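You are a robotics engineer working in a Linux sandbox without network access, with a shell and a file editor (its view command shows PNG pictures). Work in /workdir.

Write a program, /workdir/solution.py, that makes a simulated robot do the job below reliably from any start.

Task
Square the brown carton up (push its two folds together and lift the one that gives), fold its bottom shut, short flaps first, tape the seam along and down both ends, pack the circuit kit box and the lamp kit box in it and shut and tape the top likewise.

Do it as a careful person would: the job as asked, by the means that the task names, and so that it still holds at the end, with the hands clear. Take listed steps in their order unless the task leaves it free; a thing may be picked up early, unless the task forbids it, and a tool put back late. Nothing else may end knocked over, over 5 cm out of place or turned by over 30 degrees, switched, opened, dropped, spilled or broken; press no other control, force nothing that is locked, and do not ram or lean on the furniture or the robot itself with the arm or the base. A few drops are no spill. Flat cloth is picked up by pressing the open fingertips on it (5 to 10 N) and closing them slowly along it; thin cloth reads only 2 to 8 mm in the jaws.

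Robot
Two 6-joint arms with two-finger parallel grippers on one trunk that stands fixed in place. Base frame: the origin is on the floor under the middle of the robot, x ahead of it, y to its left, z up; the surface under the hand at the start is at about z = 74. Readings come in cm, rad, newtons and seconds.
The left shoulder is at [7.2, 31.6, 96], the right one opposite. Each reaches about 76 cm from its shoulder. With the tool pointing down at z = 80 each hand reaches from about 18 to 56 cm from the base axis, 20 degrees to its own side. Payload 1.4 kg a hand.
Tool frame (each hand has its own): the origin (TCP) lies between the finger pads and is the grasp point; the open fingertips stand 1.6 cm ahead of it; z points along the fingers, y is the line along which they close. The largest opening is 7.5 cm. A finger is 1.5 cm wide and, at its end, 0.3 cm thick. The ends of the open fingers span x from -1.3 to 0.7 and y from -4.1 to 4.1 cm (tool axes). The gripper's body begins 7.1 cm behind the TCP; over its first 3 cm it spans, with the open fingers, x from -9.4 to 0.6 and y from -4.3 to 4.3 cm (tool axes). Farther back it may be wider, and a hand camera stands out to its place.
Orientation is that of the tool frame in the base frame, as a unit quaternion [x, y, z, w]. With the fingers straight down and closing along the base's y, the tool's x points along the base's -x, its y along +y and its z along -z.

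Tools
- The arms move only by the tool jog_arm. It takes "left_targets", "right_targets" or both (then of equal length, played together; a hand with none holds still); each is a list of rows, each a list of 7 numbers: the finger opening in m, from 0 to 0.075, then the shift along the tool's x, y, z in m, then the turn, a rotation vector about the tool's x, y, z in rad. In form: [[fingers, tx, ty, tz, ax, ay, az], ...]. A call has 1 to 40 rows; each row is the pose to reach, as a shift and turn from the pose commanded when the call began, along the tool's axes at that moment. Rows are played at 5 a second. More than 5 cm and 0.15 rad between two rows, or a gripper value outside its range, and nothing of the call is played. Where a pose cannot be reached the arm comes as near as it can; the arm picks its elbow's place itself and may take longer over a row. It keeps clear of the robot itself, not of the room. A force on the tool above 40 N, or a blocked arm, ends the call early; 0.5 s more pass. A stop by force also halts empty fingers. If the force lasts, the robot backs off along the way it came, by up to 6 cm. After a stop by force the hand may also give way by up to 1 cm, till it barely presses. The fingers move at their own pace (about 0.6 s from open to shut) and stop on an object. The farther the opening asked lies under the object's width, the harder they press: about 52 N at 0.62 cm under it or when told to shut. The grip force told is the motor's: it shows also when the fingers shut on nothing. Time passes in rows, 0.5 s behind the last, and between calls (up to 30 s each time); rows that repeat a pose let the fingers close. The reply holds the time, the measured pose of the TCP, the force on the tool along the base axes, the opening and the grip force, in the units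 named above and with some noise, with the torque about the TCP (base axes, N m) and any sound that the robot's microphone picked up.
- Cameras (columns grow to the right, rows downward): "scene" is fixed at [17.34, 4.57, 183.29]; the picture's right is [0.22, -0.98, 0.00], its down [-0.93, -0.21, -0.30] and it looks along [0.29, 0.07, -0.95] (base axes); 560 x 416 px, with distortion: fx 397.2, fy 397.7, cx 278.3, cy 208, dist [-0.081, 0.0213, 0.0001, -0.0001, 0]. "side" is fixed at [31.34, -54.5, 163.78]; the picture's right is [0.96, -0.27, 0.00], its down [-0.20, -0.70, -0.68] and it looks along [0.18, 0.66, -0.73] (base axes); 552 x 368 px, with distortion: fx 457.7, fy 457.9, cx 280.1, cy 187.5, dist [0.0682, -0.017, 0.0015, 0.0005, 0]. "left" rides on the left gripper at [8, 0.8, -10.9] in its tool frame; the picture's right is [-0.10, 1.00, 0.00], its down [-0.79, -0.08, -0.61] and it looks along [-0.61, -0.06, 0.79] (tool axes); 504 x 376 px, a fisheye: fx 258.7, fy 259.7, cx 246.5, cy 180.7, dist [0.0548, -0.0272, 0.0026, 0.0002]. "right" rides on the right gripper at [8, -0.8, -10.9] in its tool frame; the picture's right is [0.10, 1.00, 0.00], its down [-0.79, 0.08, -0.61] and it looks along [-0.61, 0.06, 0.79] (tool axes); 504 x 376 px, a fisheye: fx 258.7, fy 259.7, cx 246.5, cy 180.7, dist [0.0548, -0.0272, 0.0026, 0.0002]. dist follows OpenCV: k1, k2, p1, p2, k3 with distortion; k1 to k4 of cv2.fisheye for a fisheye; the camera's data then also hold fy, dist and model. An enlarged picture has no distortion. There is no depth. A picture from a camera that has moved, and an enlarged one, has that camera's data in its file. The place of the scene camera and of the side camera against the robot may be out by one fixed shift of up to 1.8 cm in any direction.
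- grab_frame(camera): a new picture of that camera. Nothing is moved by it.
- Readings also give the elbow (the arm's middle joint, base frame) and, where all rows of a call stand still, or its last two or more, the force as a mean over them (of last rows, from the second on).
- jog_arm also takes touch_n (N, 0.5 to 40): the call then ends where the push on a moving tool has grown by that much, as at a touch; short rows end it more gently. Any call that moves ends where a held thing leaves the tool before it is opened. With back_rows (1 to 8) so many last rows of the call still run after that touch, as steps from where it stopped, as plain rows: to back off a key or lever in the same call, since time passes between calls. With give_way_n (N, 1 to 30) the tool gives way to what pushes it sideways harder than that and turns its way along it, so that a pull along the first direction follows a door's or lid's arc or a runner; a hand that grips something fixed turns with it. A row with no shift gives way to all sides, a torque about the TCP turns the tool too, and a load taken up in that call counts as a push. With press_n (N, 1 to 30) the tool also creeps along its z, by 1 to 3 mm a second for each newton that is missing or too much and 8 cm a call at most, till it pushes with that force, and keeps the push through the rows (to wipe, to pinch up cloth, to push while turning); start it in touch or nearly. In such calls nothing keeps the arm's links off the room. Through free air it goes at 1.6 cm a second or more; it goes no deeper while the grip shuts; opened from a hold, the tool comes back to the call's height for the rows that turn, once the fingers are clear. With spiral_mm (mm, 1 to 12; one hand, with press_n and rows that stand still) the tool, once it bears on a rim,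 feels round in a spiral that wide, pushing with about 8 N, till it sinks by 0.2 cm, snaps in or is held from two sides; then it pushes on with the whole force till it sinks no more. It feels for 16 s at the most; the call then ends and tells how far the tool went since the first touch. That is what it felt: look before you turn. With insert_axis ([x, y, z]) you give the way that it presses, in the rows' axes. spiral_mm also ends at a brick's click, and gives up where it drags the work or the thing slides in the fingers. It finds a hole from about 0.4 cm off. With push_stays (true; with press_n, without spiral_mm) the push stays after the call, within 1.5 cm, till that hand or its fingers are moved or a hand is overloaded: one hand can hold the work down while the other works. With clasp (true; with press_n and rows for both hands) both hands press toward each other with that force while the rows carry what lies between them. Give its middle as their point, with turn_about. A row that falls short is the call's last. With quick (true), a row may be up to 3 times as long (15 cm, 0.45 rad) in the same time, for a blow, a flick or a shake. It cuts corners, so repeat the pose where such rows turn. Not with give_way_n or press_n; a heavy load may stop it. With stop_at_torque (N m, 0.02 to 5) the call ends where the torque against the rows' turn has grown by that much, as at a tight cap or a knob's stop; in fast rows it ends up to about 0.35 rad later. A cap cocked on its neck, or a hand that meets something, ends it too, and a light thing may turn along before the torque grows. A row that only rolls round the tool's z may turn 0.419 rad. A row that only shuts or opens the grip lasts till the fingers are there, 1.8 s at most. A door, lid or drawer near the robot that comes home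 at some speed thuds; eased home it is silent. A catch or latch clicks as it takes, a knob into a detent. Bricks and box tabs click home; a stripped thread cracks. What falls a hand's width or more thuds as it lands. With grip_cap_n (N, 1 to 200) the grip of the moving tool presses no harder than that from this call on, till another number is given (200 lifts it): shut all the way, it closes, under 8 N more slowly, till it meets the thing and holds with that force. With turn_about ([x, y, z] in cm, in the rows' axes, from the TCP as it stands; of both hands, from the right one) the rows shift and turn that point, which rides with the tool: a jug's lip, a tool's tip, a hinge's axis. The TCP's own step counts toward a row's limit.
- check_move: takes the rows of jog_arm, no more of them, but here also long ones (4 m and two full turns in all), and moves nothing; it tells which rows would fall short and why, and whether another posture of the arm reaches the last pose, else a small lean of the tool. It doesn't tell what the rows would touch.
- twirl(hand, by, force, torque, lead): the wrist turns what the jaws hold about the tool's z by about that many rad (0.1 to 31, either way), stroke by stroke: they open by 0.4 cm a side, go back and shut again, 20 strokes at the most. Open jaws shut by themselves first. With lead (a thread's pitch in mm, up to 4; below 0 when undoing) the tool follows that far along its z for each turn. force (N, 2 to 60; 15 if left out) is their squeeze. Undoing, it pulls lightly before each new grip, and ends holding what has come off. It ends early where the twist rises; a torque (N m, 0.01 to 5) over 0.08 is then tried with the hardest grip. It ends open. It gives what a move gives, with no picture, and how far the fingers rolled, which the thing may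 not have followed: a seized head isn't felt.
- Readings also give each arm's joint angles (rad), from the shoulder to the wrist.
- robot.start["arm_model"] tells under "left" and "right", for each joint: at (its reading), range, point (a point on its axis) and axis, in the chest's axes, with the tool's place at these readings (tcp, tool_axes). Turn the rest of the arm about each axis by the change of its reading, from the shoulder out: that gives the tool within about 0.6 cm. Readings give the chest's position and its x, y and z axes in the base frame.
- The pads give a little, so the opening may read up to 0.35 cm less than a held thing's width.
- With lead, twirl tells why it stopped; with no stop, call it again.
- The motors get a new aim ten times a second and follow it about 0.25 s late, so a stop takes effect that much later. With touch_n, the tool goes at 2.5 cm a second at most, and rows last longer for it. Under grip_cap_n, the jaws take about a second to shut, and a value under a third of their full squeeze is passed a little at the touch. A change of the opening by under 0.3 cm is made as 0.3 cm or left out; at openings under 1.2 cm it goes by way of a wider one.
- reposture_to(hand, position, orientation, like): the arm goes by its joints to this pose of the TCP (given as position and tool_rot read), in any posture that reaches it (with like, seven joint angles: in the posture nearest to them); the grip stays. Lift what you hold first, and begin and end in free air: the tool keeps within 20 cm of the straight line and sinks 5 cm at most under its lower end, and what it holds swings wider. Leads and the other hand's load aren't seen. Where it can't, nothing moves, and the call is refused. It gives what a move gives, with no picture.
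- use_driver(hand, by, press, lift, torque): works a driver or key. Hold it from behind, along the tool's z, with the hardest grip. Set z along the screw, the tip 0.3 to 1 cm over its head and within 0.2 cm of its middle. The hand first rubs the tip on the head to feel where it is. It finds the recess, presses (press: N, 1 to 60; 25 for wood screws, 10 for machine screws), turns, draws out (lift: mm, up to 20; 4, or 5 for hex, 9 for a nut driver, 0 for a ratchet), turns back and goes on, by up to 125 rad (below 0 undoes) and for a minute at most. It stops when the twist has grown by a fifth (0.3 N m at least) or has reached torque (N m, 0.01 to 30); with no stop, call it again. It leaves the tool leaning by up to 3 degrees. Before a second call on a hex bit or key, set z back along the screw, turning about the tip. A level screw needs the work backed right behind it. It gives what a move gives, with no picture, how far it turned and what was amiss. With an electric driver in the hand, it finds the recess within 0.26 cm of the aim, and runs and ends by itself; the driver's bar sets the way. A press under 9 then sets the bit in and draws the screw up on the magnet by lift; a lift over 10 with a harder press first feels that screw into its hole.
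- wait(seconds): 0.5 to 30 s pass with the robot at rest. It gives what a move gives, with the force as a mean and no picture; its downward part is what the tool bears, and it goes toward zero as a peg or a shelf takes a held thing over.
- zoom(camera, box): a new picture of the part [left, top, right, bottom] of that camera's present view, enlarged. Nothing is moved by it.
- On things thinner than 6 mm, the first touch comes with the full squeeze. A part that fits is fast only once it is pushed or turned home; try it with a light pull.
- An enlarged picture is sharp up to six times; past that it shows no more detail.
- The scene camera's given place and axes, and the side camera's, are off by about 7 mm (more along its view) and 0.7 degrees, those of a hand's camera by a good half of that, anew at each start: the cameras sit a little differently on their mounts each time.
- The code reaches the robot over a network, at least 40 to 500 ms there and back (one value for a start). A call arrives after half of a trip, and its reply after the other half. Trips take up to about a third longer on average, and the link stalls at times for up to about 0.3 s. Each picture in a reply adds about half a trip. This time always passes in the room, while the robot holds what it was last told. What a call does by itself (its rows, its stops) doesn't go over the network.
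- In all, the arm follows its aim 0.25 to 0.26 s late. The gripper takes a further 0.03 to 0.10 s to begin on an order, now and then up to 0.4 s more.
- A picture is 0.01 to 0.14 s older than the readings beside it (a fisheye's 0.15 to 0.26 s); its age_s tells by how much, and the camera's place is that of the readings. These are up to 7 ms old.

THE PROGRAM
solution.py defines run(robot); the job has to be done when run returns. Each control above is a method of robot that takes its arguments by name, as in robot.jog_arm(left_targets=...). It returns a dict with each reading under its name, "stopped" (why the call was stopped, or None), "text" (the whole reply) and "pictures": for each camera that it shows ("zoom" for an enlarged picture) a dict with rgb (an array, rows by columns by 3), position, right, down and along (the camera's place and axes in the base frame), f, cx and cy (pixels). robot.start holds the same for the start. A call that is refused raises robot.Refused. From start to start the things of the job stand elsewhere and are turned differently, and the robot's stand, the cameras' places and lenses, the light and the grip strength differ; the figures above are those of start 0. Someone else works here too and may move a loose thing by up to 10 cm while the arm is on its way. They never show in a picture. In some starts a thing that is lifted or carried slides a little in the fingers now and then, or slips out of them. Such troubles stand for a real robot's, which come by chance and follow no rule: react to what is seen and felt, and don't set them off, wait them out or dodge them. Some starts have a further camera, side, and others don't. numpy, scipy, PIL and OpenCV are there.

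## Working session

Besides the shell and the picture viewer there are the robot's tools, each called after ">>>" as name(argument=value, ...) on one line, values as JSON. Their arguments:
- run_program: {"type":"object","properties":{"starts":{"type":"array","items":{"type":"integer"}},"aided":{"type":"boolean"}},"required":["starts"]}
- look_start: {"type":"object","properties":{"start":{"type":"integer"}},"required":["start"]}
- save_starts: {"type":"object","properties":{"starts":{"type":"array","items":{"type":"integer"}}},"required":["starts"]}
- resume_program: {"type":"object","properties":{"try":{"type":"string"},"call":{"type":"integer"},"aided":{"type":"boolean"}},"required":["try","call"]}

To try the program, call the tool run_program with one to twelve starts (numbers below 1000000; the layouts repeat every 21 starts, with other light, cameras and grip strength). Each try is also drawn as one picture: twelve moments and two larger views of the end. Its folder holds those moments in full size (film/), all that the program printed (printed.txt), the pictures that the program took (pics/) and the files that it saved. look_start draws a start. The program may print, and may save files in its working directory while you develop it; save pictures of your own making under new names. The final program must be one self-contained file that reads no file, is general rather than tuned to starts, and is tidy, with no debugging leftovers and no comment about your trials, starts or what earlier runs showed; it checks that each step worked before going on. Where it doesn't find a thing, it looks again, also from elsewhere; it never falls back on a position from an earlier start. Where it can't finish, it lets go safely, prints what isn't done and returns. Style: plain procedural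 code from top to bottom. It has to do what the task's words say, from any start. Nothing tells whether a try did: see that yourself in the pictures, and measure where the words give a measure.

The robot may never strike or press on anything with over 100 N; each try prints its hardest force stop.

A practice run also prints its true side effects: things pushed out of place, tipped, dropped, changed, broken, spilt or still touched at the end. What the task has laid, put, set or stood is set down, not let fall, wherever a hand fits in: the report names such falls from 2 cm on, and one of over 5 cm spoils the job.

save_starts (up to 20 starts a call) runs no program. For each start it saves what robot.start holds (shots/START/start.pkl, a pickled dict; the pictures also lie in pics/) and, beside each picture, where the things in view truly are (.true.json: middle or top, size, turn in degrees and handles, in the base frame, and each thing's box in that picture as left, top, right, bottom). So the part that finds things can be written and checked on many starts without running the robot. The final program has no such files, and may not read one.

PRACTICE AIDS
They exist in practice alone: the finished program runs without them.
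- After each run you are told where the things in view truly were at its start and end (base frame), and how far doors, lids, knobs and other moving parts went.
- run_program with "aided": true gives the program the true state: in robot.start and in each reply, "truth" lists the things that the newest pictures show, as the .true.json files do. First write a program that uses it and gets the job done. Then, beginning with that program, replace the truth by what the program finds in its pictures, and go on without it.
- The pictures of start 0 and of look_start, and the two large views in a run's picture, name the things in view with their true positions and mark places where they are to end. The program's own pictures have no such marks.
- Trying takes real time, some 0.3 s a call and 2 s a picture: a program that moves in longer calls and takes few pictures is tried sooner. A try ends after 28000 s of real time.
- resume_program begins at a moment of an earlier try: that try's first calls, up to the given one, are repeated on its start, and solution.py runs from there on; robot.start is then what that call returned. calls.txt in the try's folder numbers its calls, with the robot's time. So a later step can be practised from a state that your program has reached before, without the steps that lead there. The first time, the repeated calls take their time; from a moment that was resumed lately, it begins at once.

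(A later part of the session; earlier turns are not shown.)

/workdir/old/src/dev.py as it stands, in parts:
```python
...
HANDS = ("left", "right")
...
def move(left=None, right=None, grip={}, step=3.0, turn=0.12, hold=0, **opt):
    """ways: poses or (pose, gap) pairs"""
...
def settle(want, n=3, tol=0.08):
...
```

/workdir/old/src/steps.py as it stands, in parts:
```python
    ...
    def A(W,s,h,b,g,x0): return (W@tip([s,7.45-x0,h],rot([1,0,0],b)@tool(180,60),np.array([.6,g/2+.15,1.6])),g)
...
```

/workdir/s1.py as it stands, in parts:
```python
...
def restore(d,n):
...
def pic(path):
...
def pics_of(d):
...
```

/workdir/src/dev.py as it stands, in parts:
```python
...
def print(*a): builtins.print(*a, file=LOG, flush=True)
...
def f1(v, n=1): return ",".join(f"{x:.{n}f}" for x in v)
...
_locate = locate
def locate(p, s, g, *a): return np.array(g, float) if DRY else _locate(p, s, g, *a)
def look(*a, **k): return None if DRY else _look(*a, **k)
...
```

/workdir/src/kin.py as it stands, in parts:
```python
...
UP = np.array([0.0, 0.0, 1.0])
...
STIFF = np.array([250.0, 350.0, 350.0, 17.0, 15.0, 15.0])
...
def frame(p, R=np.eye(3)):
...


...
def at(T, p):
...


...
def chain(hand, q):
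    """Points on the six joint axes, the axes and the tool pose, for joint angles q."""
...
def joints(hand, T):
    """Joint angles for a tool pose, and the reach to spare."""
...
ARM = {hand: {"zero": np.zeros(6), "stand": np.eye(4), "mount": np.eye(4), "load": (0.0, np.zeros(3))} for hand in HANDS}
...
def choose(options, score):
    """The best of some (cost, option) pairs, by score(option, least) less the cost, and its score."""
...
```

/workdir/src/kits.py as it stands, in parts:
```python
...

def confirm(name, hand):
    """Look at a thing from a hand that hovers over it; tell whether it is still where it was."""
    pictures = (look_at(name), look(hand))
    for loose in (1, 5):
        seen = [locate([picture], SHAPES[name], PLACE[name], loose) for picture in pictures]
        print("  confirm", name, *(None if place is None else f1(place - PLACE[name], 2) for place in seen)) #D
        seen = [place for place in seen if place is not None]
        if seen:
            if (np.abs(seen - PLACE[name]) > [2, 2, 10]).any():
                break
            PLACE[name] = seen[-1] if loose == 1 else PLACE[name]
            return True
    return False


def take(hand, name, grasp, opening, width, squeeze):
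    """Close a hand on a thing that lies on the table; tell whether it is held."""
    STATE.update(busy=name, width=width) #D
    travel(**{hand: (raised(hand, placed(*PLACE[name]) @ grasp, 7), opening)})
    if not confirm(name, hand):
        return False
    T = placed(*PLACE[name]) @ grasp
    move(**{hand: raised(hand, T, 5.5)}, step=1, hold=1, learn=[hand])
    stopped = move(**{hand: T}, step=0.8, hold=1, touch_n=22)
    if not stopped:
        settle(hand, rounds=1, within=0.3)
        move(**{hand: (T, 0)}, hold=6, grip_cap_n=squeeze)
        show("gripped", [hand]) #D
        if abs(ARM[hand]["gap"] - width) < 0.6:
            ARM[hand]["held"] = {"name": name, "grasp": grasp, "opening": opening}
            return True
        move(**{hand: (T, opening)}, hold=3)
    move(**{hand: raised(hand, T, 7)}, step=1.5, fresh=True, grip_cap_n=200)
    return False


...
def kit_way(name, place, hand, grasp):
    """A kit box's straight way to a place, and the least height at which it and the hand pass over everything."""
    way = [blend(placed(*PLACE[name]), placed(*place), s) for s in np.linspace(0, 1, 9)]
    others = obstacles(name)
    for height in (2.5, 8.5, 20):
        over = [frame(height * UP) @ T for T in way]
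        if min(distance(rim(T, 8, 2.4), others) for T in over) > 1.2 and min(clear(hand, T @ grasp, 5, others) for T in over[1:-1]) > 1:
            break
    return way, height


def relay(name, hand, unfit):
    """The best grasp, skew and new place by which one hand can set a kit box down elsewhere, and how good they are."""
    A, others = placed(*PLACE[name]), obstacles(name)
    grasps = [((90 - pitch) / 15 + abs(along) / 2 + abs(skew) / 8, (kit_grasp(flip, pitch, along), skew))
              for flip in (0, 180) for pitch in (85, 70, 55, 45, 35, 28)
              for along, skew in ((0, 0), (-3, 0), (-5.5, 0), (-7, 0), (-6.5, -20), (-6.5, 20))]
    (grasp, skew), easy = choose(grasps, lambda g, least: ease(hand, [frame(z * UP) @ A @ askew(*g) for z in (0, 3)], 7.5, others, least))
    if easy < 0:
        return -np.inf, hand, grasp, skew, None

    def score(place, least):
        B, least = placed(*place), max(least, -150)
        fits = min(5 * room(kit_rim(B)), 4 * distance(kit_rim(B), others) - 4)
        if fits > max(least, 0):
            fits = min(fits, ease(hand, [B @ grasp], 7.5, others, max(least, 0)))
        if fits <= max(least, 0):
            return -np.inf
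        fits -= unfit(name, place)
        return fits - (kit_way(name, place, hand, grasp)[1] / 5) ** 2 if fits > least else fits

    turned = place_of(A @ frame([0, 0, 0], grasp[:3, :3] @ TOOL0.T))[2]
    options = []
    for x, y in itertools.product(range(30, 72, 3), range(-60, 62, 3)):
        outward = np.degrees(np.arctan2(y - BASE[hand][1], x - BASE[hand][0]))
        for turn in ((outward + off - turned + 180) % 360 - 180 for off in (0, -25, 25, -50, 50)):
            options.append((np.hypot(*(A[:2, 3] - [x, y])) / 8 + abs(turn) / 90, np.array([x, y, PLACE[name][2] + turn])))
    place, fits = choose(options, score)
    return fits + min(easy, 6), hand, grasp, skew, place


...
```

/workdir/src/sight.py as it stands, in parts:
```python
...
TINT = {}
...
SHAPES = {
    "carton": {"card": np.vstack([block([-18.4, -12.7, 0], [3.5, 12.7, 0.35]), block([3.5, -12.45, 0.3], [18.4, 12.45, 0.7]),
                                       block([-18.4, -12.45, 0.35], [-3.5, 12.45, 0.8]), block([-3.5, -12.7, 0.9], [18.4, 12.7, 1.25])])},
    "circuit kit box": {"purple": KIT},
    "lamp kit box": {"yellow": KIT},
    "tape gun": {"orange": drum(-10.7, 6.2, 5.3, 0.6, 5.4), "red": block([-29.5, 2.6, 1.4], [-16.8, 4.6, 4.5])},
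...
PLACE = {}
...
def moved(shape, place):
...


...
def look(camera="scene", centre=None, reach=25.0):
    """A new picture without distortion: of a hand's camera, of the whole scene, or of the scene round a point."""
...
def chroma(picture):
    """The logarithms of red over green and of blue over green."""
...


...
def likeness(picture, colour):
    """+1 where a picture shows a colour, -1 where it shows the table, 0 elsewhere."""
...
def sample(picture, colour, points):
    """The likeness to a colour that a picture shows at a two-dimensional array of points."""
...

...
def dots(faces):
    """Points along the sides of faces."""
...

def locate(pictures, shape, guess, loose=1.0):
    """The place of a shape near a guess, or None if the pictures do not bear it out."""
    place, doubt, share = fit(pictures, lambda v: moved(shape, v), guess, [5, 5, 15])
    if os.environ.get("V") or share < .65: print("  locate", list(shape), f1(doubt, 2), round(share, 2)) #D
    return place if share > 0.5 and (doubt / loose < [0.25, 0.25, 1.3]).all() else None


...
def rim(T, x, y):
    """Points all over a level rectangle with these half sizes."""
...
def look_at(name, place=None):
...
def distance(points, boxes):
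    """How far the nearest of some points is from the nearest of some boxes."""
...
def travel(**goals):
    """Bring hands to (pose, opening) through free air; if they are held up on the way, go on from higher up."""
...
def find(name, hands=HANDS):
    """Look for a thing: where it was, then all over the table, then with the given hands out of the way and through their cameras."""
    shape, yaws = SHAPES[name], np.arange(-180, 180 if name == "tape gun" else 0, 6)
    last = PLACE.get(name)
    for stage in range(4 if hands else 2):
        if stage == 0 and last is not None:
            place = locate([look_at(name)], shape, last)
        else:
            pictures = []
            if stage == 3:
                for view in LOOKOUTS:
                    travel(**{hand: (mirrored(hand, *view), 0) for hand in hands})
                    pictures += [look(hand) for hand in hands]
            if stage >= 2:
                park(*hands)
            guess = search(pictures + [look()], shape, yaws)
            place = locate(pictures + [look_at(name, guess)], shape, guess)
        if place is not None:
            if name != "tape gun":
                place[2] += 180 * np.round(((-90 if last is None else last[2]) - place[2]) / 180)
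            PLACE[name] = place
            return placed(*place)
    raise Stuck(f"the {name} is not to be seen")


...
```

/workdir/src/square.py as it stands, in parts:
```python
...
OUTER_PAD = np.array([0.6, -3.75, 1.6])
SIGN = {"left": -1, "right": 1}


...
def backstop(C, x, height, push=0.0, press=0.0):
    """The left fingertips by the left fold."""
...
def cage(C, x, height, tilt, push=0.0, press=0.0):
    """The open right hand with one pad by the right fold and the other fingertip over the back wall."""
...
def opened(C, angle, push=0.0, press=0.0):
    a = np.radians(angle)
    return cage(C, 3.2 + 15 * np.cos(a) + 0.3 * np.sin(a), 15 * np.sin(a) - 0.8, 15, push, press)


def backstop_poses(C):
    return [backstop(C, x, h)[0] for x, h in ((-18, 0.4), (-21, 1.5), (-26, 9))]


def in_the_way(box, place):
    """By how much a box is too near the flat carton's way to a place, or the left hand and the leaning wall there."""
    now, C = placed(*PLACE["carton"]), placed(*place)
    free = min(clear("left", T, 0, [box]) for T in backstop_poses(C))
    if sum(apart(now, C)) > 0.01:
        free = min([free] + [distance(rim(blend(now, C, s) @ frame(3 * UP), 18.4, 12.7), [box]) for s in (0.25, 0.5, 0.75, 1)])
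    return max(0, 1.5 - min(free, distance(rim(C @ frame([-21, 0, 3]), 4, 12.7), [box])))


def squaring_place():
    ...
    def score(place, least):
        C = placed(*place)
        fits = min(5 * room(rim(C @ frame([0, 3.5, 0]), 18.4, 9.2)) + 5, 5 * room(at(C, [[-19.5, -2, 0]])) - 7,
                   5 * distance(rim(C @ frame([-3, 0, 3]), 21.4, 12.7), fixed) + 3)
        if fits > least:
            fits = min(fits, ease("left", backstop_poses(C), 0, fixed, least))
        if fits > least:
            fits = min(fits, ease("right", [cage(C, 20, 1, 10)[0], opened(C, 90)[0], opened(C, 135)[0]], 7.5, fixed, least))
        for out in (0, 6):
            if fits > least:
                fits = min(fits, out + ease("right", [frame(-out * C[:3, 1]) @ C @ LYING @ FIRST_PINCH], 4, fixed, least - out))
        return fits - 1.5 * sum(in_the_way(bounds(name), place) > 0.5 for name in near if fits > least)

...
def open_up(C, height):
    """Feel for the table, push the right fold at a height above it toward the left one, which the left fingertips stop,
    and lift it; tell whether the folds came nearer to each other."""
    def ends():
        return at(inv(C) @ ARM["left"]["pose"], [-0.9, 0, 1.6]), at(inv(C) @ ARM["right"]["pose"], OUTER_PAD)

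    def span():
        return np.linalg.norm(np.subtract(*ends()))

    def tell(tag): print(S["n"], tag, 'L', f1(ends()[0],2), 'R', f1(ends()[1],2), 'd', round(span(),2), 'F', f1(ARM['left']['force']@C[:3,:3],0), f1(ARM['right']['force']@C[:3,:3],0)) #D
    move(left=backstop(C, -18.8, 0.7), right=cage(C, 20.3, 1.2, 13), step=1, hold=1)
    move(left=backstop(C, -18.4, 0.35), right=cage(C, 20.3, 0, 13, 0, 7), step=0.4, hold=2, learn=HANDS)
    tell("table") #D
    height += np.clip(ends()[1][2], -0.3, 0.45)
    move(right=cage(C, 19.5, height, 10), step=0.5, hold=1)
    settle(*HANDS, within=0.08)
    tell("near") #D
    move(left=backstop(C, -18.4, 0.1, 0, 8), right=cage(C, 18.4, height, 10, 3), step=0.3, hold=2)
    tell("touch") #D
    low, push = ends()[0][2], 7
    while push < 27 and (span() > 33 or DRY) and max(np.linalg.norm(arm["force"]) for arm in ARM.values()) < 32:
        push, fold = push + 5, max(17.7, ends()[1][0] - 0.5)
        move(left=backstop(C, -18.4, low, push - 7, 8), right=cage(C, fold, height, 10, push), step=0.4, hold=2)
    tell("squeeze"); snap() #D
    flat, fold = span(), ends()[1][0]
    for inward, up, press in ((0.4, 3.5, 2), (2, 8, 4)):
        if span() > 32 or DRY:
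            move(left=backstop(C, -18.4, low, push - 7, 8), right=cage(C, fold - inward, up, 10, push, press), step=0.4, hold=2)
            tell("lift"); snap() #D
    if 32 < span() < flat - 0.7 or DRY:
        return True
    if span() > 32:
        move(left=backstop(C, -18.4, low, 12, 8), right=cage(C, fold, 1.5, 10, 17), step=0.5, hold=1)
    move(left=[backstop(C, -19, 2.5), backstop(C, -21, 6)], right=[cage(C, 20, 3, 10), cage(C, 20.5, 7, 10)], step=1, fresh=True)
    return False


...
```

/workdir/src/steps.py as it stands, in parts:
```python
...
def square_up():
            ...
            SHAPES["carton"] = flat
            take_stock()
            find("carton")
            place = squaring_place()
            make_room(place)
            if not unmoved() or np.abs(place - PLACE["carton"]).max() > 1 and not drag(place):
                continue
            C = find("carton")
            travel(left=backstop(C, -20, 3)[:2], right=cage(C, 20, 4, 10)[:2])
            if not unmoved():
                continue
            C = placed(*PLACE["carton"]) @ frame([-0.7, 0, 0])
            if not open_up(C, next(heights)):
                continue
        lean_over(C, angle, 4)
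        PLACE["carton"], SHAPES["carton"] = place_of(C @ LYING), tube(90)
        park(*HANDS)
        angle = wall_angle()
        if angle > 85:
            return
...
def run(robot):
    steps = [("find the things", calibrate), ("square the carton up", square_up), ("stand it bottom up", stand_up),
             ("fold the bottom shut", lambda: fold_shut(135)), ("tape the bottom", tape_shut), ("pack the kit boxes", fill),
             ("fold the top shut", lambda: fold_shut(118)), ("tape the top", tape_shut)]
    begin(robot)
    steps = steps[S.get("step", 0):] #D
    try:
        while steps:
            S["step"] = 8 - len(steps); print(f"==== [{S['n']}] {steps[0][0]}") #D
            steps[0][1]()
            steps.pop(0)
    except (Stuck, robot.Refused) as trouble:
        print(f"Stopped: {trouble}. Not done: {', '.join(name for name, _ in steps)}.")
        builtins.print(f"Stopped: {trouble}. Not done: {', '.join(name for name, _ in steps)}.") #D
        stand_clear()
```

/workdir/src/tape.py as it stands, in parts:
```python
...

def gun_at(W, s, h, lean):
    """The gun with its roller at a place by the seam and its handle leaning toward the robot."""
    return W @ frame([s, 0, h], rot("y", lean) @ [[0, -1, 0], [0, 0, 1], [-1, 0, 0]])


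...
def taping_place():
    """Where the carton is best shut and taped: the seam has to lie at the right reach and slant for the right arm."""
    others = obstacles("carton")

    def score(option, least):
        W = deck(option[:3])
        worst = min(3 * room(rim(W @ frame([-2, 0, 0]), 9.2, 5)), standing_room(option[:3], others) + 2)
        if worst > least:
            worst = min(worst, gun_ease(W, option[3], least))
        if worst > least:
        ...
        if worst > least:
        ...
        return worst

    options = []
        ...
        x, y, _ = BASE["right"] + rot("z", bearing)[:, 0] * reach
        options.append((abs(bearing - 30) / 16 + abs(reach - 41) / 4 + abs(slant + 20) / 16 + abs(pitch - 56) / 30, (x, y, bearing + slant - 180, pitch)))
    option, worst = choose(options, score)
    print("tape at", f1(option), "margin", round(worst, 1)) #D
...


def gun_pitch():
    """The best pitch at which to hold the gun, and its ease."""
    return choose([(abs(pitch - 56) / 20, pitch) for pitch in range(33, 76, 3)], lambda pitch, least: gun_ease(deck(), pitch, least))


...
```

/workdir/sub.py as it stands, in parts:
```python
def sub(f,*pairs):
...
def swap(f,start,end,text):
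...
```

```bash
cd /workdir && for d in runs/10[367]_start*; do awk -v d=${d##*/} '/^gun pitch/{p=$3;n=0} /  handle/{n++; if(n<=2) s[n]=$2" "$3; if(n==2) print d, "p"p, s[1], "|", s[2]} / ready roller/{print "        ", $5,$6,"read",$8,$9}' $d/log.txt | paste - - ; done | cut -c1-170; grep -E "^[0-9]+ (88|112|135) " runs/107_start5[2358]/log.txt | cut -d' ' -f1,2,6- 
```

```text
103_start42 p63 -0.1,0.2,-0.2,0.0,0.0,0.0 0.02 | -0.0,0.0,0.0,0.0,-0.1,0.2 0.04	         -13.9,0.1,-4.1 l17 read -13.6,0.1,-4.0 l17
103_start42 p36 -0.5,0.2,0.3,0.0,0.0,0.0 0.07 | -0.0,0.0,0.0,0.0,-0.4,-0.1 0.06	         -13.7,-0.1,-3.6 l17 read -13.7,-0.2,-3.8 l17
103_start43 p63 0.3,0.5,-0.5,0.0,0.0,0.0 0.02 | 0.0,0.0,0.0,0.0,-1.0,0.6 0.05	         -13.3,-0.6,-4.0 l17 read -13.6,-0.0,-4.0 l17
103_start43 p54 0.1,0.6,-0.5,0.0,0.0,0.0 0.02 | -0.0,0.0,0.0,0.0,-1.5,0.7 0.04	         -13.5,-1.4,-3.9 l17 read -13.6,-0.3,-4.0 l17
103_start43 p54 -0.2,0.6,-0.5,0.0,0.0,0.0 0.03 | -0.1,0.0,0.0,0.0,-1.1,1.2 0.05	         -13.4,-1.3,-3.6 l17 read -13.6,-0.0,-3.9 l17
103_start44 p60 0.2,0.2,-0.6,0.0,0.0,0.0 0.02 | 0.4,0.0,0.0,0.0,-0.8,-1.4 0.03	         -13.6,-0.2,-3.6 l17 read -13.5,0.1,-4.2 l17
103_start44 p51 -0.1,0.1,-0.4,0.0,0.0,0.0 0.01 | -0.0,0.0,0.0,0.0,-0.5,-1.3 0.02	         -13.8,-0.1,-3.4 l18 read -13.9,-0.0,-3.8 l17
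103_start45 p60 0.1,0.3,-0.2,0.0,0.0,0.0 0.02 | -0.2,0.0,0.0,0.0,-1.1,0.1 0.02	         -13.5,-0.7,-4.2 l17 read -13.6,0.2,-4.2 l17
103_start45 p33 -0.1,0.4,0.2,0.0,0.0,0.0 0.09 | 0.0,0.0,0.0,0.0,-1.1,0.1 0.04	         -13.7,-0.7,-3.7 l17 read -13.6,-0.1,-3.9 l17
103_start46 p66 0.3,0.5,-0.5,0.0,0.0,0.0 0.03 | -0.2,0.0,0.0,0.0,-1.9,0.9 0.06	         -13.4,-1.6,-3.5 l17 read -13.7,0.1,-3.9 l17
103_start46 p66 0.4,0.4,0.1,0.0,0.0,0.0 0.02 | -0.0,0.0,0.0,0.0,-1.2,1.4 0.05	         -13.4,-0.4,-3.8 l16 read -13.6,0.2,-4.0 l17
103_start46 p51 0.1,0.5,-0.1,0.0,0.0,0.0 0.01 | -0.1,0.0,0.0,0.0,-0.9,0.8 0.02	         -13.6,-1.5,-3.7 l17 read -13.5,-0.2,-4.1 l17
103_start47 p60 0.2,0.3,-0.6,0.0,0.0,0.0 0.02 | -0.2,0.0,0.0,0.0,-1.1,-1.5 0.02	         -13.8,-0.1,-3.9 l17 read -13.5,-0.1,-4.0 l17
103_start47 p39 -0.0,0.3,0.1,0.0,0.0,0.0 0.03 | -0.2,0.0,0.0,0.0,-2.0,-1.5 0.03	         -13.2,-0.7,-3.7 l17 read -13.7,-0.2,-4.0 l17
103_start48 p63 0.1,0.2,-0.3,0.0,0.0,0.0 0.01 | 0.3,0.0,0.0,0.0,-1.2,-1.4 0.02	         -13.8,-0.2,-3.8 l17 read -13.6,0.1,-4.1 l17
103_start48 p69 0.2,0.2,-0.5,0.0,0.0,0.0 0.02 | 0.7,0.0,0.0,0.0,-1.7,-1.4 0.03	         -13.7,-0.3,-2.9 l17 read -13.7,-0.1,-3.9 l18
103_start49 p57 0.1,0.3,-0.4,0.0,0.0,0.0 0.02 | -0.1,0.0,0.0,0.0,-0.1,0.0 0.02	         -13.4,0.1,-3.9 l16 read -13.5,0.1,-3.9 l17
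103_start49 p48 0.4,0.2,0.0,0.0,0.0,0.0 0.01 | -0.1,0.0,0.0,0.0,-0.2,-0.3 0.01	         -13.5,0.2,-4.0 l16 read -13.4,-0.1,-4.0 l16
103_start50 p54 -0.2,0.4,-0.3,0.0,0.0,0.0 0.03 | -0.0,0.0,0.0,0.0,-0.6,-0.1 0.02	         -13.3,-0.8,-3.6 l17 read -13.5,0.2,-4.0 l17
103_start51 p57 0.1,0.3,-0.2,0.0,0.0,0.0 0.02 | -0.3,0.0,0.0,0.0,-0.9,-0.7 0.02	         -13.6,0.3,-3.9 l16 read -13.5,0.1,-4.1 l17
103_start51 p51 -0.2,0.2,-0.1,0.0,0.0,0.0 0.01 | -0.1,0.0,0.0,0.0,-0.8,-0.4 0.01	         -13.7,-0.4,-3.5 l17 read -13.6,-0.3,-4.0 l17
106_start43 p66 0.3,0.4,-0.8,0.0,0.0,0.0 0.02 | -0.3,0.0,0.0,0.0,-1.9,1.0 0.06	         -13.5,-1.3,-4.3 l17 read -13.6,-0.1,-3.9 l17
106_start43 p72 0.3,0.5,-0.1,0.0,0.0,0.0 0.02 | 0.2,0.0,0.0,0.0,-1.5,1.2 0.06	         -12.9,-0.0,-3.8 l16 read -13.4,0.3,-4.0 l16
106_start45 p57 0.2,0.4,0.0,0.0,0.0,0.0 0.02 | -0.0,0.0,0.0,0.0,-0.4,0.6 0.02	         -13.2,-0.2,-4.5 l16 read -13.4,0.0,-4.3 l16
106_start45 p60 0.2,0.4,-0.4,0.0,0.0,0.0 0.02 | -0.2,0.0,0.0,0.0,-0.6,0.3 0.03	         -13.3,-0.8,-4.1 l16 read -13.4,-0.0,-4.1 l16
106_start50 p63 0.1,0.4,-0.3,0.0,0.0,0.0 0.03 | 0.1,0.0,0.0,0.0,-1.0,0.1 0.03	         -13.7,-0.9,-3.9 l17 read -13.7,-0.2,-3.8 l17
106_start50 p57 0.2,0.4,-0.4,0.0,0.0,0.0 0.03 | -0.0,0.0,0.0,0.0,-0.8,0.2 0.02	         -13.4,-1.0,-3.8 l17 read -13.5,-0.3,-3.8 l17
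107_start52 p57 0.1,0.2,-0.2,0.0,0.0,0.0 0.02 | 0.1,0.0,0.0,0.0,-0.1,-0.6 0.03	         -13.4,0.1,-4.0 l17 read -13.6,0.1,-4.0 l17
107_start52 p45 -0.2,0.4,0.2,0.0,0.0,0.0 0.01 | -0.0,0.0,0.0,0.0,-0.6,-0.2 0.0	         -13.4,0.3,-3.7 l17 read -13.7,-0.2,-3.9 l17
107_start53 p57 0.3,0.3,-0.4,0.0,0.0,0.0 0.02 | -0.1,0.0,0.0,0.0,-0.9,-0.6 0.01	         -13.8,-0.7,-4.2 l17 read -13.6,0.2,-4.1 l17
107_start53 p60 0.2,0.1,-0.6,0.0,0.0,0.0 0.01 | 0.2,0.0,0.0,0.0,-1.4,-0.8 0.03	         -13.6,-0.9,-3.5 l17 read -13.4,0.1,-4.0 l16
107_start55 p60 0.2,-0.0,-0.7,0.0,0.0,0.0 0.02 | 0.4,0.0,0.0,0.0,3.5,-2.0 0.06	         -13.5,-0.1,-3.5 l17 read -13.6,-0.1,-3.9 l17
107_start55 p42 0.0,0.1,-0.1,0.0,0.0,0.0 0.01 | -0.0,0.0,0.0,0.0,0.1,-1.0 0.01	         -13.5,-0.1,-3.8 l17 read -13.6,-0.2,-3.9 l17
107_start56 p69 0.3,0.2,-0.8,0.0,0.0,0.0 0.02 | -0.4,0.0,0.0,0.0,-3.3,1.1 0.06	         -13.5,-1.0,-3.6 l17 read -13.5,-0.2,-3.8 l17
107_start56 p69 0.2,0.1,-0.7,0.0,0.0,0.0 0.02 | -0.0,0.0,0.0,0.0,-3.0,0.2 0.02	         -13.8,-1.4,-2.8 l18 read -13.9,0.1,-3.4 l18
107_start56 p66 0.3,0.1,-0.6,0.0,0.0,0.0 0.01 | -0.3,0.0,0.0,0.0,-2.9,0.9 0.03	         -13.7,-0.5,-4.3 l18 read -13.8,-0.1,-3.8 l17
107_start58 p69 0.1,0.1,-0.0,0.0,0.0,0.0 0.03 | 0.4,0.0,0.0,0.0,0.1,-1.0 0.01	         -13.9,0.9,-3.4 l18 read -13.7,-0.2,-3.9 l17
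107_start58 p54 0.0,0.1,0.3,0.0,0.0,0.0 0.02 | -0.1,0.0,0.0,0.0,0.0,-0.6 0.01	         -14.1,0.6,-4.3 l18 read -13.7,0.1,-3.8 l17
107_start59 p57 0.2,0.1,-0.2,0.0,0.0,0.0 0.01 | 0.0,0.0,0.0,0.0,-0.0,-1.1 0.02	         -13.3,-0.0,-3.9 l17 read -13.6,0.1,-4.1 l17
107_start60 p60 0.3,0.3,-0.9,0.0,0.0,0.0 0.02 | -0.1,0.0,0.0,0.0,-0.3,-1.7 0.02	         -13.7,-0.5,-3.5 l18 read -13.8,-0.0,-3.7 l18
107_start60 p42 -0.2,0.4,-2.4,0.0,0.0,0.0 0.84 | 0.1,0.0,0.0,0.0,-3.9,-3.2 0.03	         -13.2,-1.2,-3.5 l16 read -13.2,-0.1,-4.0 l16
107_start60 p39 -0.1,0.3,-0.5,0.0,0.0,0.0 0.5 | -0.4,0.0,0.0,0.0,-1.2,-2.5 0.47	         -13.2,-2.3,-2.9 l17 read -13.5,0.1,-4.0 l17
107_start60 p39 -0.1,0.4,-0.5,0.0,0.0,0.0 0.29 | -0.1,0.0,0.0,0.0,-2.8,-3.3 0.22	         -13.0,-1.9,-3.2 l16 read -13.6,-0.1,-3.9 l17
107_start60 p36 -0.2,0.5,-0.5,0.0,0.0,0.0 0.19 | -0.1,0.0,0.0,0.0,2.9,-1.5 0.13	         -13.1,0.5,-3.3 l17 read -13.4,0.0,-4.1 l17
runs/107_start52/log.txt:169 88 2.96,-3.12,13.02 F -3,2,-4 2,-1,7
runs/107_start52/log.txt:171 112 -2.89,-3.67,12.04 F -1,0,-2 5,-8,0
runs/107_start52/log.txt:172 135 -7.55,-3.56,9.09 F -1,1,-1 5,-7,8
runs/107_start53/log.txt:127 88 1.14,-2.05,14.31 F -6,0,2 -3,1,18
runs/107_start53/log.txt:129 112 -3.99,-3.48,12.44 F 1,1,-3 2,-8,2
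runs/107_start53/log.txt:130 135 -6.55,-3.31,10.43 F -0,-0,-1 7,-6,26
runs/107_start55/log.txt:79 88 3.40,-3.51,13.25 F -3,-2,-1 5,-3,5
runs/107_start55/log.txt:81 112 -2.68,-3.58,12.46 F -1,1,-3 6,-5,1
runs/107_start55/log.txt:82 135 -7.40,-3.68,9.22 F -1,1,-2 6,-5,5
runs/107_start58/log.txt:93 88 2.94,-2.96,13.43 F -2,-8,1 4,-2,8
runs/107_start58/log.txt:95 112 -2.65,-3.51,12.57 F -6,6,-0 0,1,3
runs/107_start58/log.txt:96 135 -7.42,-3.48,9.38 F -4,5,-1 4,-2,10
```

```bash
cd /workdir && cat > /tmp/a.py <<'E'
exec(open('/workdir/s1.py').read())
d='runs/107_start60'; P=pics_of(d); ims=[]
for n0 in (257,458,548,642):
    ks=[k for k in sorted(P) if k>n0 and 'right' in P[k]][:2]
    for k in ks:
        restore(d,k-1); p=pic(P[k]); im=p['rgb'][30:350,300:900,::-1].copy(); l=likeness(p,'red')[30:350,300:900]
        print(k,P[k][-13:],TINT['right'], np.median(chroma(p)[150:250,540:600].reshape(-1,2),axis=0)-TINT['right'], np.median(p['rgb'][150:250,540:600].reshape(-1,3),axis=0))
        im=np.clip(im*1.6,0,255).astype(np.uint8)
        c,_=cv2.findContours((l>0).astype(np.uint8),cv2.RETR_LIST,cv2.CHAIN_APPROX_NONE); cv2.drawContours(im,c,-1,(255,255,0),1)
        ims.append(cv2.resize(im,(400,213)))
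cv2.imwrite('/workdir/v/a.jpg',np.vstack([np.hstack(ims[:4]),np.hstack(ims[4:])]))
E
python3 /tmp/a.py
```

```text
258 301_right.png [ 0.01 -0.  ] [ 0.64 -0.15] [84. 41. 34.]
261 305_right.png [ 0.01 -0.  ] [ 0.67 -0.18] [80.  39.5 31. ]
459 513_right.png [ 0.01 -0.  ] [ 0.3  -0.16] [70. 53. 45.]
462 516_right.png [ 0.01 -0.  ] [ 0.09 -0.17] [77. 68. 57.]
551 609_right.png [ 0.01 -0.  ] [-0.19 -0.16] [82. 89. 76.]
557 615_right.png [ 0.01 -0.  ] [-0.2  -0.16] [80. 88. 75.]
645 705_right.png [ 0.01 -0.  ] [-0.2  -0.16] [80. 90. 76.]
651 711_right.png [ 0.01 -0.  ] [-0.2  -0.16] [77. 86. 73.]
```

View /workdir/v/a.jpg

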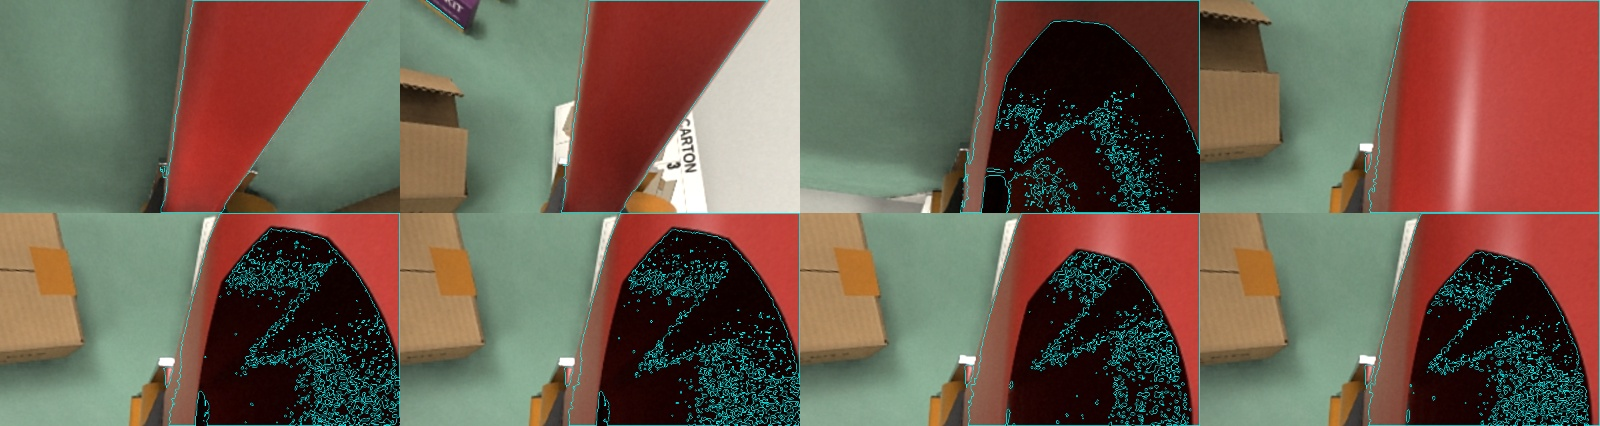

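```bash
cd /workdir && cat > /tmp/a.py <<'E'
exec(open('/workdir/s1.py').read())
for d,ns in (('runs/107_start60',(152,154,155)),('runs/107_start55',(79,81,82)),('runs/107_start53',(127,129,130))):
    for n in ns:
        restore(d,n); a=ARM['right']
        qs=joints('right',a['sent'])[0]; P,A,T=chain('right',a['q'])
        tau=(qs-a['q'])*STIFF
        print(d[-2:],n,'q',np.degrees(a['q']).round(),'lead',np.degrees(a['lead']).round(1),'trim',np.degrees(a['trim']).round(1),'err',np.degrees(qs-a['q']).round(1),'F',a['force'])
E
python3 /tmp/a.py; for d in runs/10[367]_start*; do echo ${d##*/} $(grep -E "^tube" $d/log.txt | awk '{split($2,a,","); print a[4]}') ; done | tr '\n' ';'
```

```text
60 152 q [ 47.  27.  91.  36. -15.  74.] lead [0.1 1.5 0.9 0.3 3.1 1. ] trim [ 0.2 -0.2 -0.1 -2.6  0.7  1.5] err [ 0.   0.7 -0.7  1.   0.6  0.8] F [-4.6 -6.8  0.9]
60 154 q [ 48.  41.  69.  42. -16.  77.] lead [ 0.1  1.   0.5 -1.2  2.2  0.9] trim [ 0.2 -0.2 -0.1 -2.6  0.7  1.5] err [ 0.1  0.6 -0.5  0.4 -0.3  0.4] F [-5.  -7.2  0.7]
60 155 q [ 50.  57.  48.  47. -17.  78.] lead [ 0.1  1.1  0.5 -1.3  2.2  0.9] trim [ 0.2 -0.2 -0.1 -2.6  0.7  1.5] err [-0.   0.9 -0.8  1.5  0.   0.5] F [-5.3 -7.4  1.5]
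55 79 q [34. 26. 91. 32.  2. 33.] lead [0.4 1.6 1.1 3.5 2.9 1. ] trim [-0.  -0.3 -0.3  0.4  0.7  0.3] err [ 0.2  0.6  0.4  2.6 -0.   0.7] F [-2.8 -4.7  4.9]
55 81 q [40. 35. 80. 36. -1. 38.] lead [0.4 1.  0.6 1.  2.7 0.9] trim [-0.  -0.3 -0.3  0.4  0.7  0.3] err [ 0.2  0.2  0.4 -0.4 -0.4  0.8] F [-5.3 -5.8  0.6]
55 82 q [45. 44. 71. 35. -4. 42.] lead [0.4 1.1 0.6 0.7 2.7 0.9] trim [-0.  -0.3 -0.3  0.4  0.7  0.3] err [ 0.1  0.7 -0.2 -0.6  0.1  0.9] F [-4.8 -5.9  5.3]
53 127 q [40. 39. 71. 39.  9. 29.] lead [0.4 1.8 1.1 4.  2.7 1. ] trim [ 0.2 -0.2  0.  -0.3  0.3  0.9] err [-0.1  1.2  1.1  6.7 -2.4 -0.6] F [ 0.7  2.9 18.5]
53 129 q [47. 47. 60. 45.  5. 34.] lead [0.4 1.1 0.6 1.5 2.7 0.9] trim [ 0.2 -0.2  0.  -0.3  0.3  0.9] err [-0.   0.4  0.3  1.1 -1.9  0.1] F [-7.2 -4.5  2.4]
53 130 q [51. 55. 50. 49. -2. 36.] lead [0.4 1.2 0.6 1.2 2.7 0.9] trim [ 0.2 -0.2  0.  -0.3  0.3  0.9] err [ 0.3  2.2  0.5 -2.7  3.2  2.2] F [-3.3 -8.7 25.6]
103_start42 88.8;103_start43 88.9;103_start44 89.5;103_start45 76.9 93.8;103_start46 92.0;103_start47 92.8;103_start48 89.7;103_start49 79.6 94.2;103_start50 92.7;103_start51 85.5;103_start52;103_start53;106_start43 90.3;106_start45 77.1 93.8;106_start50 92.5;107_start52 92.6;107_start53 90.9;107_start54;107_start55 90.9;107_start56 89.8;107_start57;107_start58 70.3 85.3;107_start59 89.2;107_start60 79.4 81.5 82.4 90.5;107_start61;107_start62;
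```

```bash
cd /workdir && for r in 103_start45 103_start49 107_start58 103_start51 107_start52 107_start59; do echo $r; grep -A1 -E "^[0-9]+ (78|88|112|135) " runs/$r/log.txt | grep -v '^--' | head -8 | paste - - | awk '{print $2,$6,$9,$12,$13,$16}' | tr '\n' '|'; echo; done
```

```text
103_start45
78 6.00,-2.10,14.70 6,-6,14 45.9,7.8,81.9 y-86 83|88 1.42,-2.47,14.31 -0,-2,18 45.7,10.4,81.8 y-86 104|112 -3.80,-3.16,12.57 5,-6,2 45.5,12.9,80.6 y-86 124|135 -6.51,-3.36,10.29 8,-4,26 45.5,14.1,79.7 y-86 135|
103_start49
78 5.25,-1.53,14.95 6,-6,12 51.4,2.0,82.0 y-82 -|88 0.99,-2.30,14.21 1,-3,16 51.0,4.4,81.8 y-82 -|112 -4.06,-3.21,12.00 -5,5,4 50.7,6.7,80.2 y-82 -|135 -5.99,-3.01,10.24 9,-5,28 50.7,7.3,79.7 y-82 -|
107_start58
78 4.86,-1.86,14.32 5,-3,1 50.0,-12.8,82.5 y-110 -|88 2.94,-2.96,13.43 4,-2,8 49.8,-11.6,81.9 y-112 -|112 -2.65,-3.51,12.57 0,1,3 51.0,-7.6,81.2 y-112 -|135 -7.42,-3.48,9.38 4,-2,10 52.5,-4.7,79.7 y-112 -|
103_start51
78 4.43,-1.26,15.04 4,-4,14 46.9,-1.2,82.0 y-95 -|88 0.80,-1.63,14.45 0,-1,14 47.0,0.7,81.8 y-95 -|112 -4.06,-3.07,12.64 1,-2,3 47.2,3.1,80.5 y-95 -|135 -6.46,-3.21,10.04 8,-4,28 47.3,4.2,79.7 y-95 -|
107_start52
78 5.15,-1.62,14.33 4,-7,2 50.5,2.8,82.8 y-76 84|88 2.96,-3.12,13.02 2,-1,7 49.6,3.9,81.9 y-79 99|112 -2.89,-3.67,12.04 5,-8,0 48.2,8.0,81.2 y-80 114|135 -7.55,-3.56,9.09 5,-7,8 47.9,11.2,79.7 y-80 135|
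107_start59
78 5.34,-1.67,14.90 6,-5,11 50.4,-3.2,81.9 y-110 83|88 1.59,-1.80,14.64 1,-1,18 51.1,-1.2,82.0 y-110 100|112 -4.07,-2.76,13.04 3,-3,4 51.8,1.4,80.8 y-109 122|135 -7.13,-3.06,10.49 7,-5,25 52.3,2.8,79.7 y-109 135|
```

```bash
cd /workdir && cp -r src old/src_107 && cat sub.py && cat e106.py && python3 - <<'E'
from sub import *
swap('kits.py','def confirm','def take(','''def confirm(name, hand):
    """Look at a thing from a hand that hovers over it; tell whether it is still where it was. If the hand hides too much
    of it, it is enough that the bare table shows nowhere in its place."""
    pictures = (look_at(name), look(hand))
    seen = [locate([picture], SHAPES[name], PLACE[name]) for picture in pictures]
    print("  confirm", name, *(None if place is None else f1(place - PLACE[name], 2) for place in seen)) #D
    seen = [place for place in seen if place is not None]
    if seen:
        before, PLACE[name] = PLACE[name], seen[-1]
        return (np.abs(seen - before) < [2, 2, 10]).all()
    cores = [(colour, 0.6 * dots(faces) + 0.4 * faces.mean((0, 1))) for colour, faces in moved(SHAPES[name], PLACE[name])]
    print("  bare", [round(float(np.mean(sample(picture, colour, core[None]) < -0.5)), 2) for picture in pictures for colour, core in cores]) #D
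    return all(np.mean(sample(picture, colour, core[None]) < -0.5) < 0.1 for picture in pictures for colour, core in cores)


''')
sub('kits.py',('''    """A kit box's straight way to a place, and the least height at which it and the hand pass over everything."""''',
'''    """A kit box's straight way to a place, and the least height at which the hand and the box, should it sag, pass over everything."""'''),
('for height in (2.5, 8.5, 20):','for height in (2.5, 5.5, 10.5, 22):'),
('distance(rim(T, 8, 2.4), others) for T in over','distance(rim(T, 8, 2.4) - 2.5 * UP, others) for T in over'),
('[1] / 5) ** 2','[1] / 5.5) ** 2'),
('''    return fits + min(easy, 6), hand''','''    return fits + min(easy, 6) - (0 if place is None else np.hypot(*(A[:2, 3] - place[:2])) / 20), hand'''))
sub('sight.py',('def locate(pictures, shape, guess, loose=1.0):','def locate(pictures, shape, guess):'),('(doubt / loose <','(doubt <'),
('pictures += [look(hand) for hand in hands]','pictures += [look(camera) for camera in ("scene", *hands) if camera in TINT]'),
('then with the given hands out of the way and through their cameras."""','then with the given hands out of the way, and at last\n    from several places through their cameras."""'))
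sub('square.py',('''def backstop_poses(C):
    return [backstop(C, x, h)[0] for''','''def backstop_poses(C):
    return [backstop(C @ SLID, x, h)[0] for'''),
('SIGN = {"left": -1, "right": 1}','SIGN = {"left": -1, "right": 1}\nSLID = frame([-1.6, 0, 0])'),
('rim(C @ frame([-21, 0, 3]), 4, 12.7)','rim(C @ frame([-22, 0, 3]), 4, 12.7)'),
('at(C, [[-19.5, -2, 0]])','at(C, [[-20.5, -2, 0]])'),
('''    """Feel for the table, push the right fold at a height above it toward the left one, which the left fingertips stop,
    and lift it; tell whether the folds came nearer to each other."""''','''    """Feel for the table, push the right fold at a height above it till the left one meets the left fingertips, push on
    and lift it; tell whether the folds came nearer to each other."""'''),
('''    move(left=backstop(C, -18.8, 0.7), right=cage(C, 20.3, 1.2, 13), step=1, hold=1)
    move(left=backstop(C, -18.4, 0.35), right=cage(C, 20.3, 0, 13, 0, 7), step=0.4, hold=2, learn=HANDS)''',
'''    move(left=backstop(C, -18.6, 0.9), right=cage(C, 21.2, 1.2, 13), step=1, hold=1)
    move(left=backstop(C, -18.6, 0.1, 0, 8), right=cage(C, 21.2, 0, 13, 0, 7), step=0.4, hold=2, learn=HANDS)'''),
('''    move(right=cage(C, 19.5, height, 10), step=0.5, hold=1)
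    settle(*HANDS, within=0.08)''','''    move(right=cage(C, 20.4, height, 10), step=0.5, hold=1)
    settle("right", within=0.08)'''),
('''    move(left=backstop(C, -18.4, 0.1, 0, 8), right=cage(C, 18.4, height, 10, 3), step=0.3, hold=2)''',
'''    move(right=cage(C, 18.4, height, 10, 3), step=0.3, hold=2)'''),
('right=[cage(C, 20, 3, 10), cage(C, 20.5, 7, 10)]','right=[cage(C, 20, 3, 10), cage(C, 21, 7, 10)]'),
('''    return cage(C, 3.2 + 15 * np.cos(a) + 0.3 * np.sin(a), 15 * np.sin(a) - 0.8, 15, push, press)''',
'''    return *cage(C, 3.2 + 15 * np.cos(a) + 0.3 * np.sin(a), 15 * np.sin(a) - 0.8, 15, push, press)[:3], OUTER_PAD * [1, press < 10, 1]'''))
sub('steps.py',('''            travel(left=backstop(C, -20, 3)[:2], right=cage(C, 20, 4, 10)[:2])''','''            travel(left=backstop(C, -21, 3)[:2], right=cage(C, 20, 4, 10)[:2])'''),
('@ frame([-0.7, 0, 0])','@ SLID'),('except (Stuck, robot.Refused) as trouble:','except Exception as trouble:'),
('''        builtins.print(f"Stopped''','''        import traceback; print(traceback.format_exc()) if not isinstance(trouble, Stuck) else None #D
        builtins.print(f"Stopped'''))
sub('tape.py',('abs(pitch - 56) / 30, (x, y','pitch_cost(pitch), (x, y'),('choose([(abs(pitch - 56) / 20, pitch)','choose([(pitch_cost(pitch), pitch)'),
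('''def gun_at(''','''def pitch_cost(pitch):
    """At a low pitch the hand's camera comes too near the handle to see it."""
    return abs(pitch - 56) / 25 + max(0, 47 - pitch) * 0.7


def gun_at('''))
E
sed -i 's/def locate(p, s, g, \*a): return np.array(g, float) if DRY else _locate(p, s, g, \*a)/def locate(p, s, g): return np.array(g, float) if DRY else _locate(p, s, g)/' src/dev.py; cat all.sh; W=200 ./all.sh 2>&1 | grep -vE "^ *$" | head -120
```

```text
def sub(f,*pairs):
    f='/workdir/src/'+f; s=open(f).read()
    for a,b in pairs:
        assert s.count(a)==1,(f,a,s.count(a)); s=s.replace(a,b)
    open(f,'w').write(s)
def swap(f,start,end,text):
    f='/workdir/src/'+f; s=open(f).read(); a=s.index(start); b=s.index(end,a+1) if end else len(s)
    open(f,'w').write(s[:a]+text+s[b:])

_run0 = run
def stand_up(): raise Stuck("enough")
def stand_clear(): pass
#!/bin/bash
export OMP_NUM_THREADS=1
one() { python3 dry.py $1 2>&1 | python3 -c "
import sys,re
o=[]
for l in sys.stdin:
    l=l.strip(); l=re.sub(r'\.\d+(?=[, ]|$)','',l) if not l.startswith('!!') else l
    l=re.sub(r'\[\(.*','',l).replace(' margin ',' m').replace(' kit box','').replace('square at','sq').replace('tape at','T').replace('fold at','F').replace('gun pitch','g').replace('dry ok, calls to','ok')
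    o.append(l[:70])
print('== $1',' | '.join(o)[:${W:-900}])"; }
export -f one
printf '%s\n' ${@:-$(seq 0 20)} | xargs -P2 -I{} bash -c 'one {}'
== 0 sq 45,1,-85 -> 48,4,-72 m12 | drag ((-14, 9, 0), (14, -9, 0)) m12 | F 43,6,-95 m12 | T 44,-9,-176,72 m9 | g 63 m10 | F 44,0,-95 m12 | slide (-1, 60) m12 | pack lamp left 68 m12  | carry 10 m12 | pack 
== 1 sq 53,-16,-59 -> 54,-14,-72 m10 | shift circuit left 51,13,169 -> 39,33,185 m15 h 8 p 85 skew 0 | drag ((-14, -9, 0), (14, 9, 0)) m12 | F 44,-6,-95 m12 | T 42,-10,-176,54 m12 | g 54 m12 | F 40,-4,-95 
== 2 sq 46,-2,-104 -> 44,-2,-114 m12 | drag ((-14, -3, 0), (14, 3, 0)) m12 | F 47,5,-114 m12 | T 42,-10,-176,54 m12 | g 54 m12 | F 38,-6,-95 m12 | slide (-1, 60) m12 | pack circuit left 78 m12  | carry 10 
== 3 sq 47,2,-90 -> 47,2,-90 m9 | shift lamp left 50,35,173 -> 51,39,166 m17 h 2 p 85 skew 0 | shift circuit left 49,28,2 -> 48,51,1 m15 h 8 p 85 skew 0 | F 42,8,-95 m12 | T 42,-10,-176,54 m12 | g 54 m12 |
== 5 sq 47,-7,-100 -> 46,-6,-100 m10 | shift circuit left 50,19,28 -> 42,30,25 m18 h 2 p 85 skew 0 | drag ((-14, -3, 0), (14, 3, 0)) m12 | F 44,2,-95 m12 | T 42,-10,-176,54 m12 | g 54 m12 | F 38,-6,-95 m12
== 4 sq 47,-7,-116 -> 48,-8,-114 m10 | shift circuit left 52,20,-151 -> 39,27,-210 m18 h 2 p 85 skew 0 | drag ((-14, -3, 0), (14, 3, 0)) m12 | F 44,0,-95 m12 | T 42,-10,-176,54 m12 | g 54 m12 | F 38,-6,-95
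== 6 sq 52,7,-90 -> 48,2,-86 m12 | drag ((-8, 9, 0), (14, -9, 0)) m12 | F 43,6,-95 m12 | T 44,-9,-176,66 m8 | g 63 m10 | F 44,0,-95 m12 | slide (-1, 60) m12 | pack circuit left 68 m12  | carry 10 m12 | pac
== 7 sq 52,-3,-90 -> 52,-3,-90 m10 | shift circuit left 60,20,-3 -> 63,27,-3 m16 h 2 p 35 skew 0 | F 44,2,-95 m12 | T 45,-15,-184,54 m10 | g 57 m11 | F 44,0,-95 m12 | slide (-1, 60) m12 | pack lamp left 78
== 8 sq 54,12,-24 -> 46,6,-79 m8 | shift circuit left 43,34,-5 -> 36,48,56 m6 h 8 p 85 skew 0 | drag ((-14, 9, 0), (8, -9, 0)) m12 | F 40,12,-95 m12 | T 40,-5,-172,60 m9 | g 66 m6 | F 40,-4,-95 m12 | slide
== 9 sq 42,-8,-90 -> 42,8,-100 m12 | shift lamp left 42,35,-128 -> 39,45,-130 m18 h 2 p 85 skew 0 | shift circuit right 49,18,165 -> 66,-6,251 m16 h 2 p 35 skew 20 | drag ((-14, -3, 0), (14, 3, 0)) m12 | !
== 10 sq 50,-4,-82 -> 50,-4,-82 m10 | shift circuit left 64,23,174 -> 63,27,177 m17 h 2 p 55 skew 0 | F 44,2,-95 m12 | T 45,-15,-184,60 m11 | g 57 m11 | F 44,0,-95 m12 | slide (-1, 60) m12 | pack lamp left 
== 12 sq 48,2,-106 -> 46,2,-100 m9 | shift circuit left 46,26,0 -> 60,36,56 m16 h 2 p 35 skew 0 | drag ((-14, 9, 0), (14, -9, 0)) m12 | F 42,8,-95 m12 | T 40,-8,-172,54 m12 | g 54 m12 | F 38,-6,-95 m12 | sl
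== 11 sq 53,0,-87 -> 46,6,-72 m10 | shift circuit left 38,38,106 -> 36,48,81 m18 h 2 p 85 skew 0 | drag ((-14, 9, 0), (8, -9, 0)) m12 | F 40,12,-95 m12 | T 40,-8,-172,54 m12 | g 54 m12 | F 38,-6,-95 m12 | s
== 13 sq 47,-3,-90 -> 47,-3,-90 m10 | shift circuit left 49,23,2 -> 39,42,70 m15 h 8 p 85 skew 0 | F 43,6,-95 m12 | T 42,-10,-176,54 m12 | g 54 m12 | F 38,-6,-95 m12 | slide (-1, 60) m12 | pack lamp left 78
== 14 sq 49,-23,-114 -> 48,-18,-114 m10 | shift circuit left 65,0,-42 -> 66,12,-66 m7 h 2 p 45 skew 0 | drag ((-14, 3, 0), (8, -3, 0)) m12 | F 49,-10,-105 m12 | T 43,-16,-184,72 m11 | g 66 m8 | F 38,-10,-12
== 15 sq 48,1,-94 -> 48,1,-94 m9 | shift circuit left 54,28,2 -> 60,36,31 m17 h 2 p 70 skew 0 | F 44,2,-95 m12 | T 44,-12,-180,54 m9 | g 57 m11 | F 44,0,-95 m12 | slide (-1, 60) m12 | pack lamp left 78 m12 
== 16 sq 44,-23,-117 -> 48,-18,-114 m10 | shift circuit right 67,-8,-42 -> 69,-18,60 m16 h 2 p 35 skew 20 | drag ((-14, -9, 0), (8, 9, 0)) m12 | F 46,-18,-105 m6 | !! [47] right m-4.4 clear 17.4 [-11.  40. 
== 17 sq 48,-9,-110 -> 48,-9,-110 m8 | shift circuit left 51,17,-10 -> 45,30,-50 m18 h 2 p 85 skew 0 | F 44,-2,-95 m12 | T 45,-15,-184,60 m11 | g 57 m11 | F 44,0,-95 m12 | slide (-1, 60) m12 | pack circuit 
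== 18 sq 43,11,-123 -> 42,0,-121 m8 | drag ((-8, -9, 0), (8, 9, 0)) m12 | F 46,7,-121 m9 | T 37,-3,-164,54 m12 | g 57 m12 | F 38,-4,-95 m12 | slide (-1, 60) m12 | pack circuit left 78 m12  | carry 10 m12 | 
== 19 sq 49,-8,-91 -> 50,-6,-86 m10 | shift circuit left 52,17,-11 -> 60,36,-18 m15 h 8 p 70 skew 0 | drag ((-14, 9, 0), (14, -9, 0)) m12 | F 44,2,-95 m12 | T 42,-10,-176,54 m12 | g 54 m12 | F 40,-4,-95 m12
== 20 sq 50,1,-98 -> 48,2,-86 m10 | shift circuit left 59,29,12 -> 60,33,3 m18 h 2 p 70 skew 0 | drag ((-14, 9, 0), (14, -9, 0)) m12 | F 43,6,-95 m12 | T 44,-9,-176,72 m9 | g 63 m10 | F 44,0,-95 m12 | slide
```

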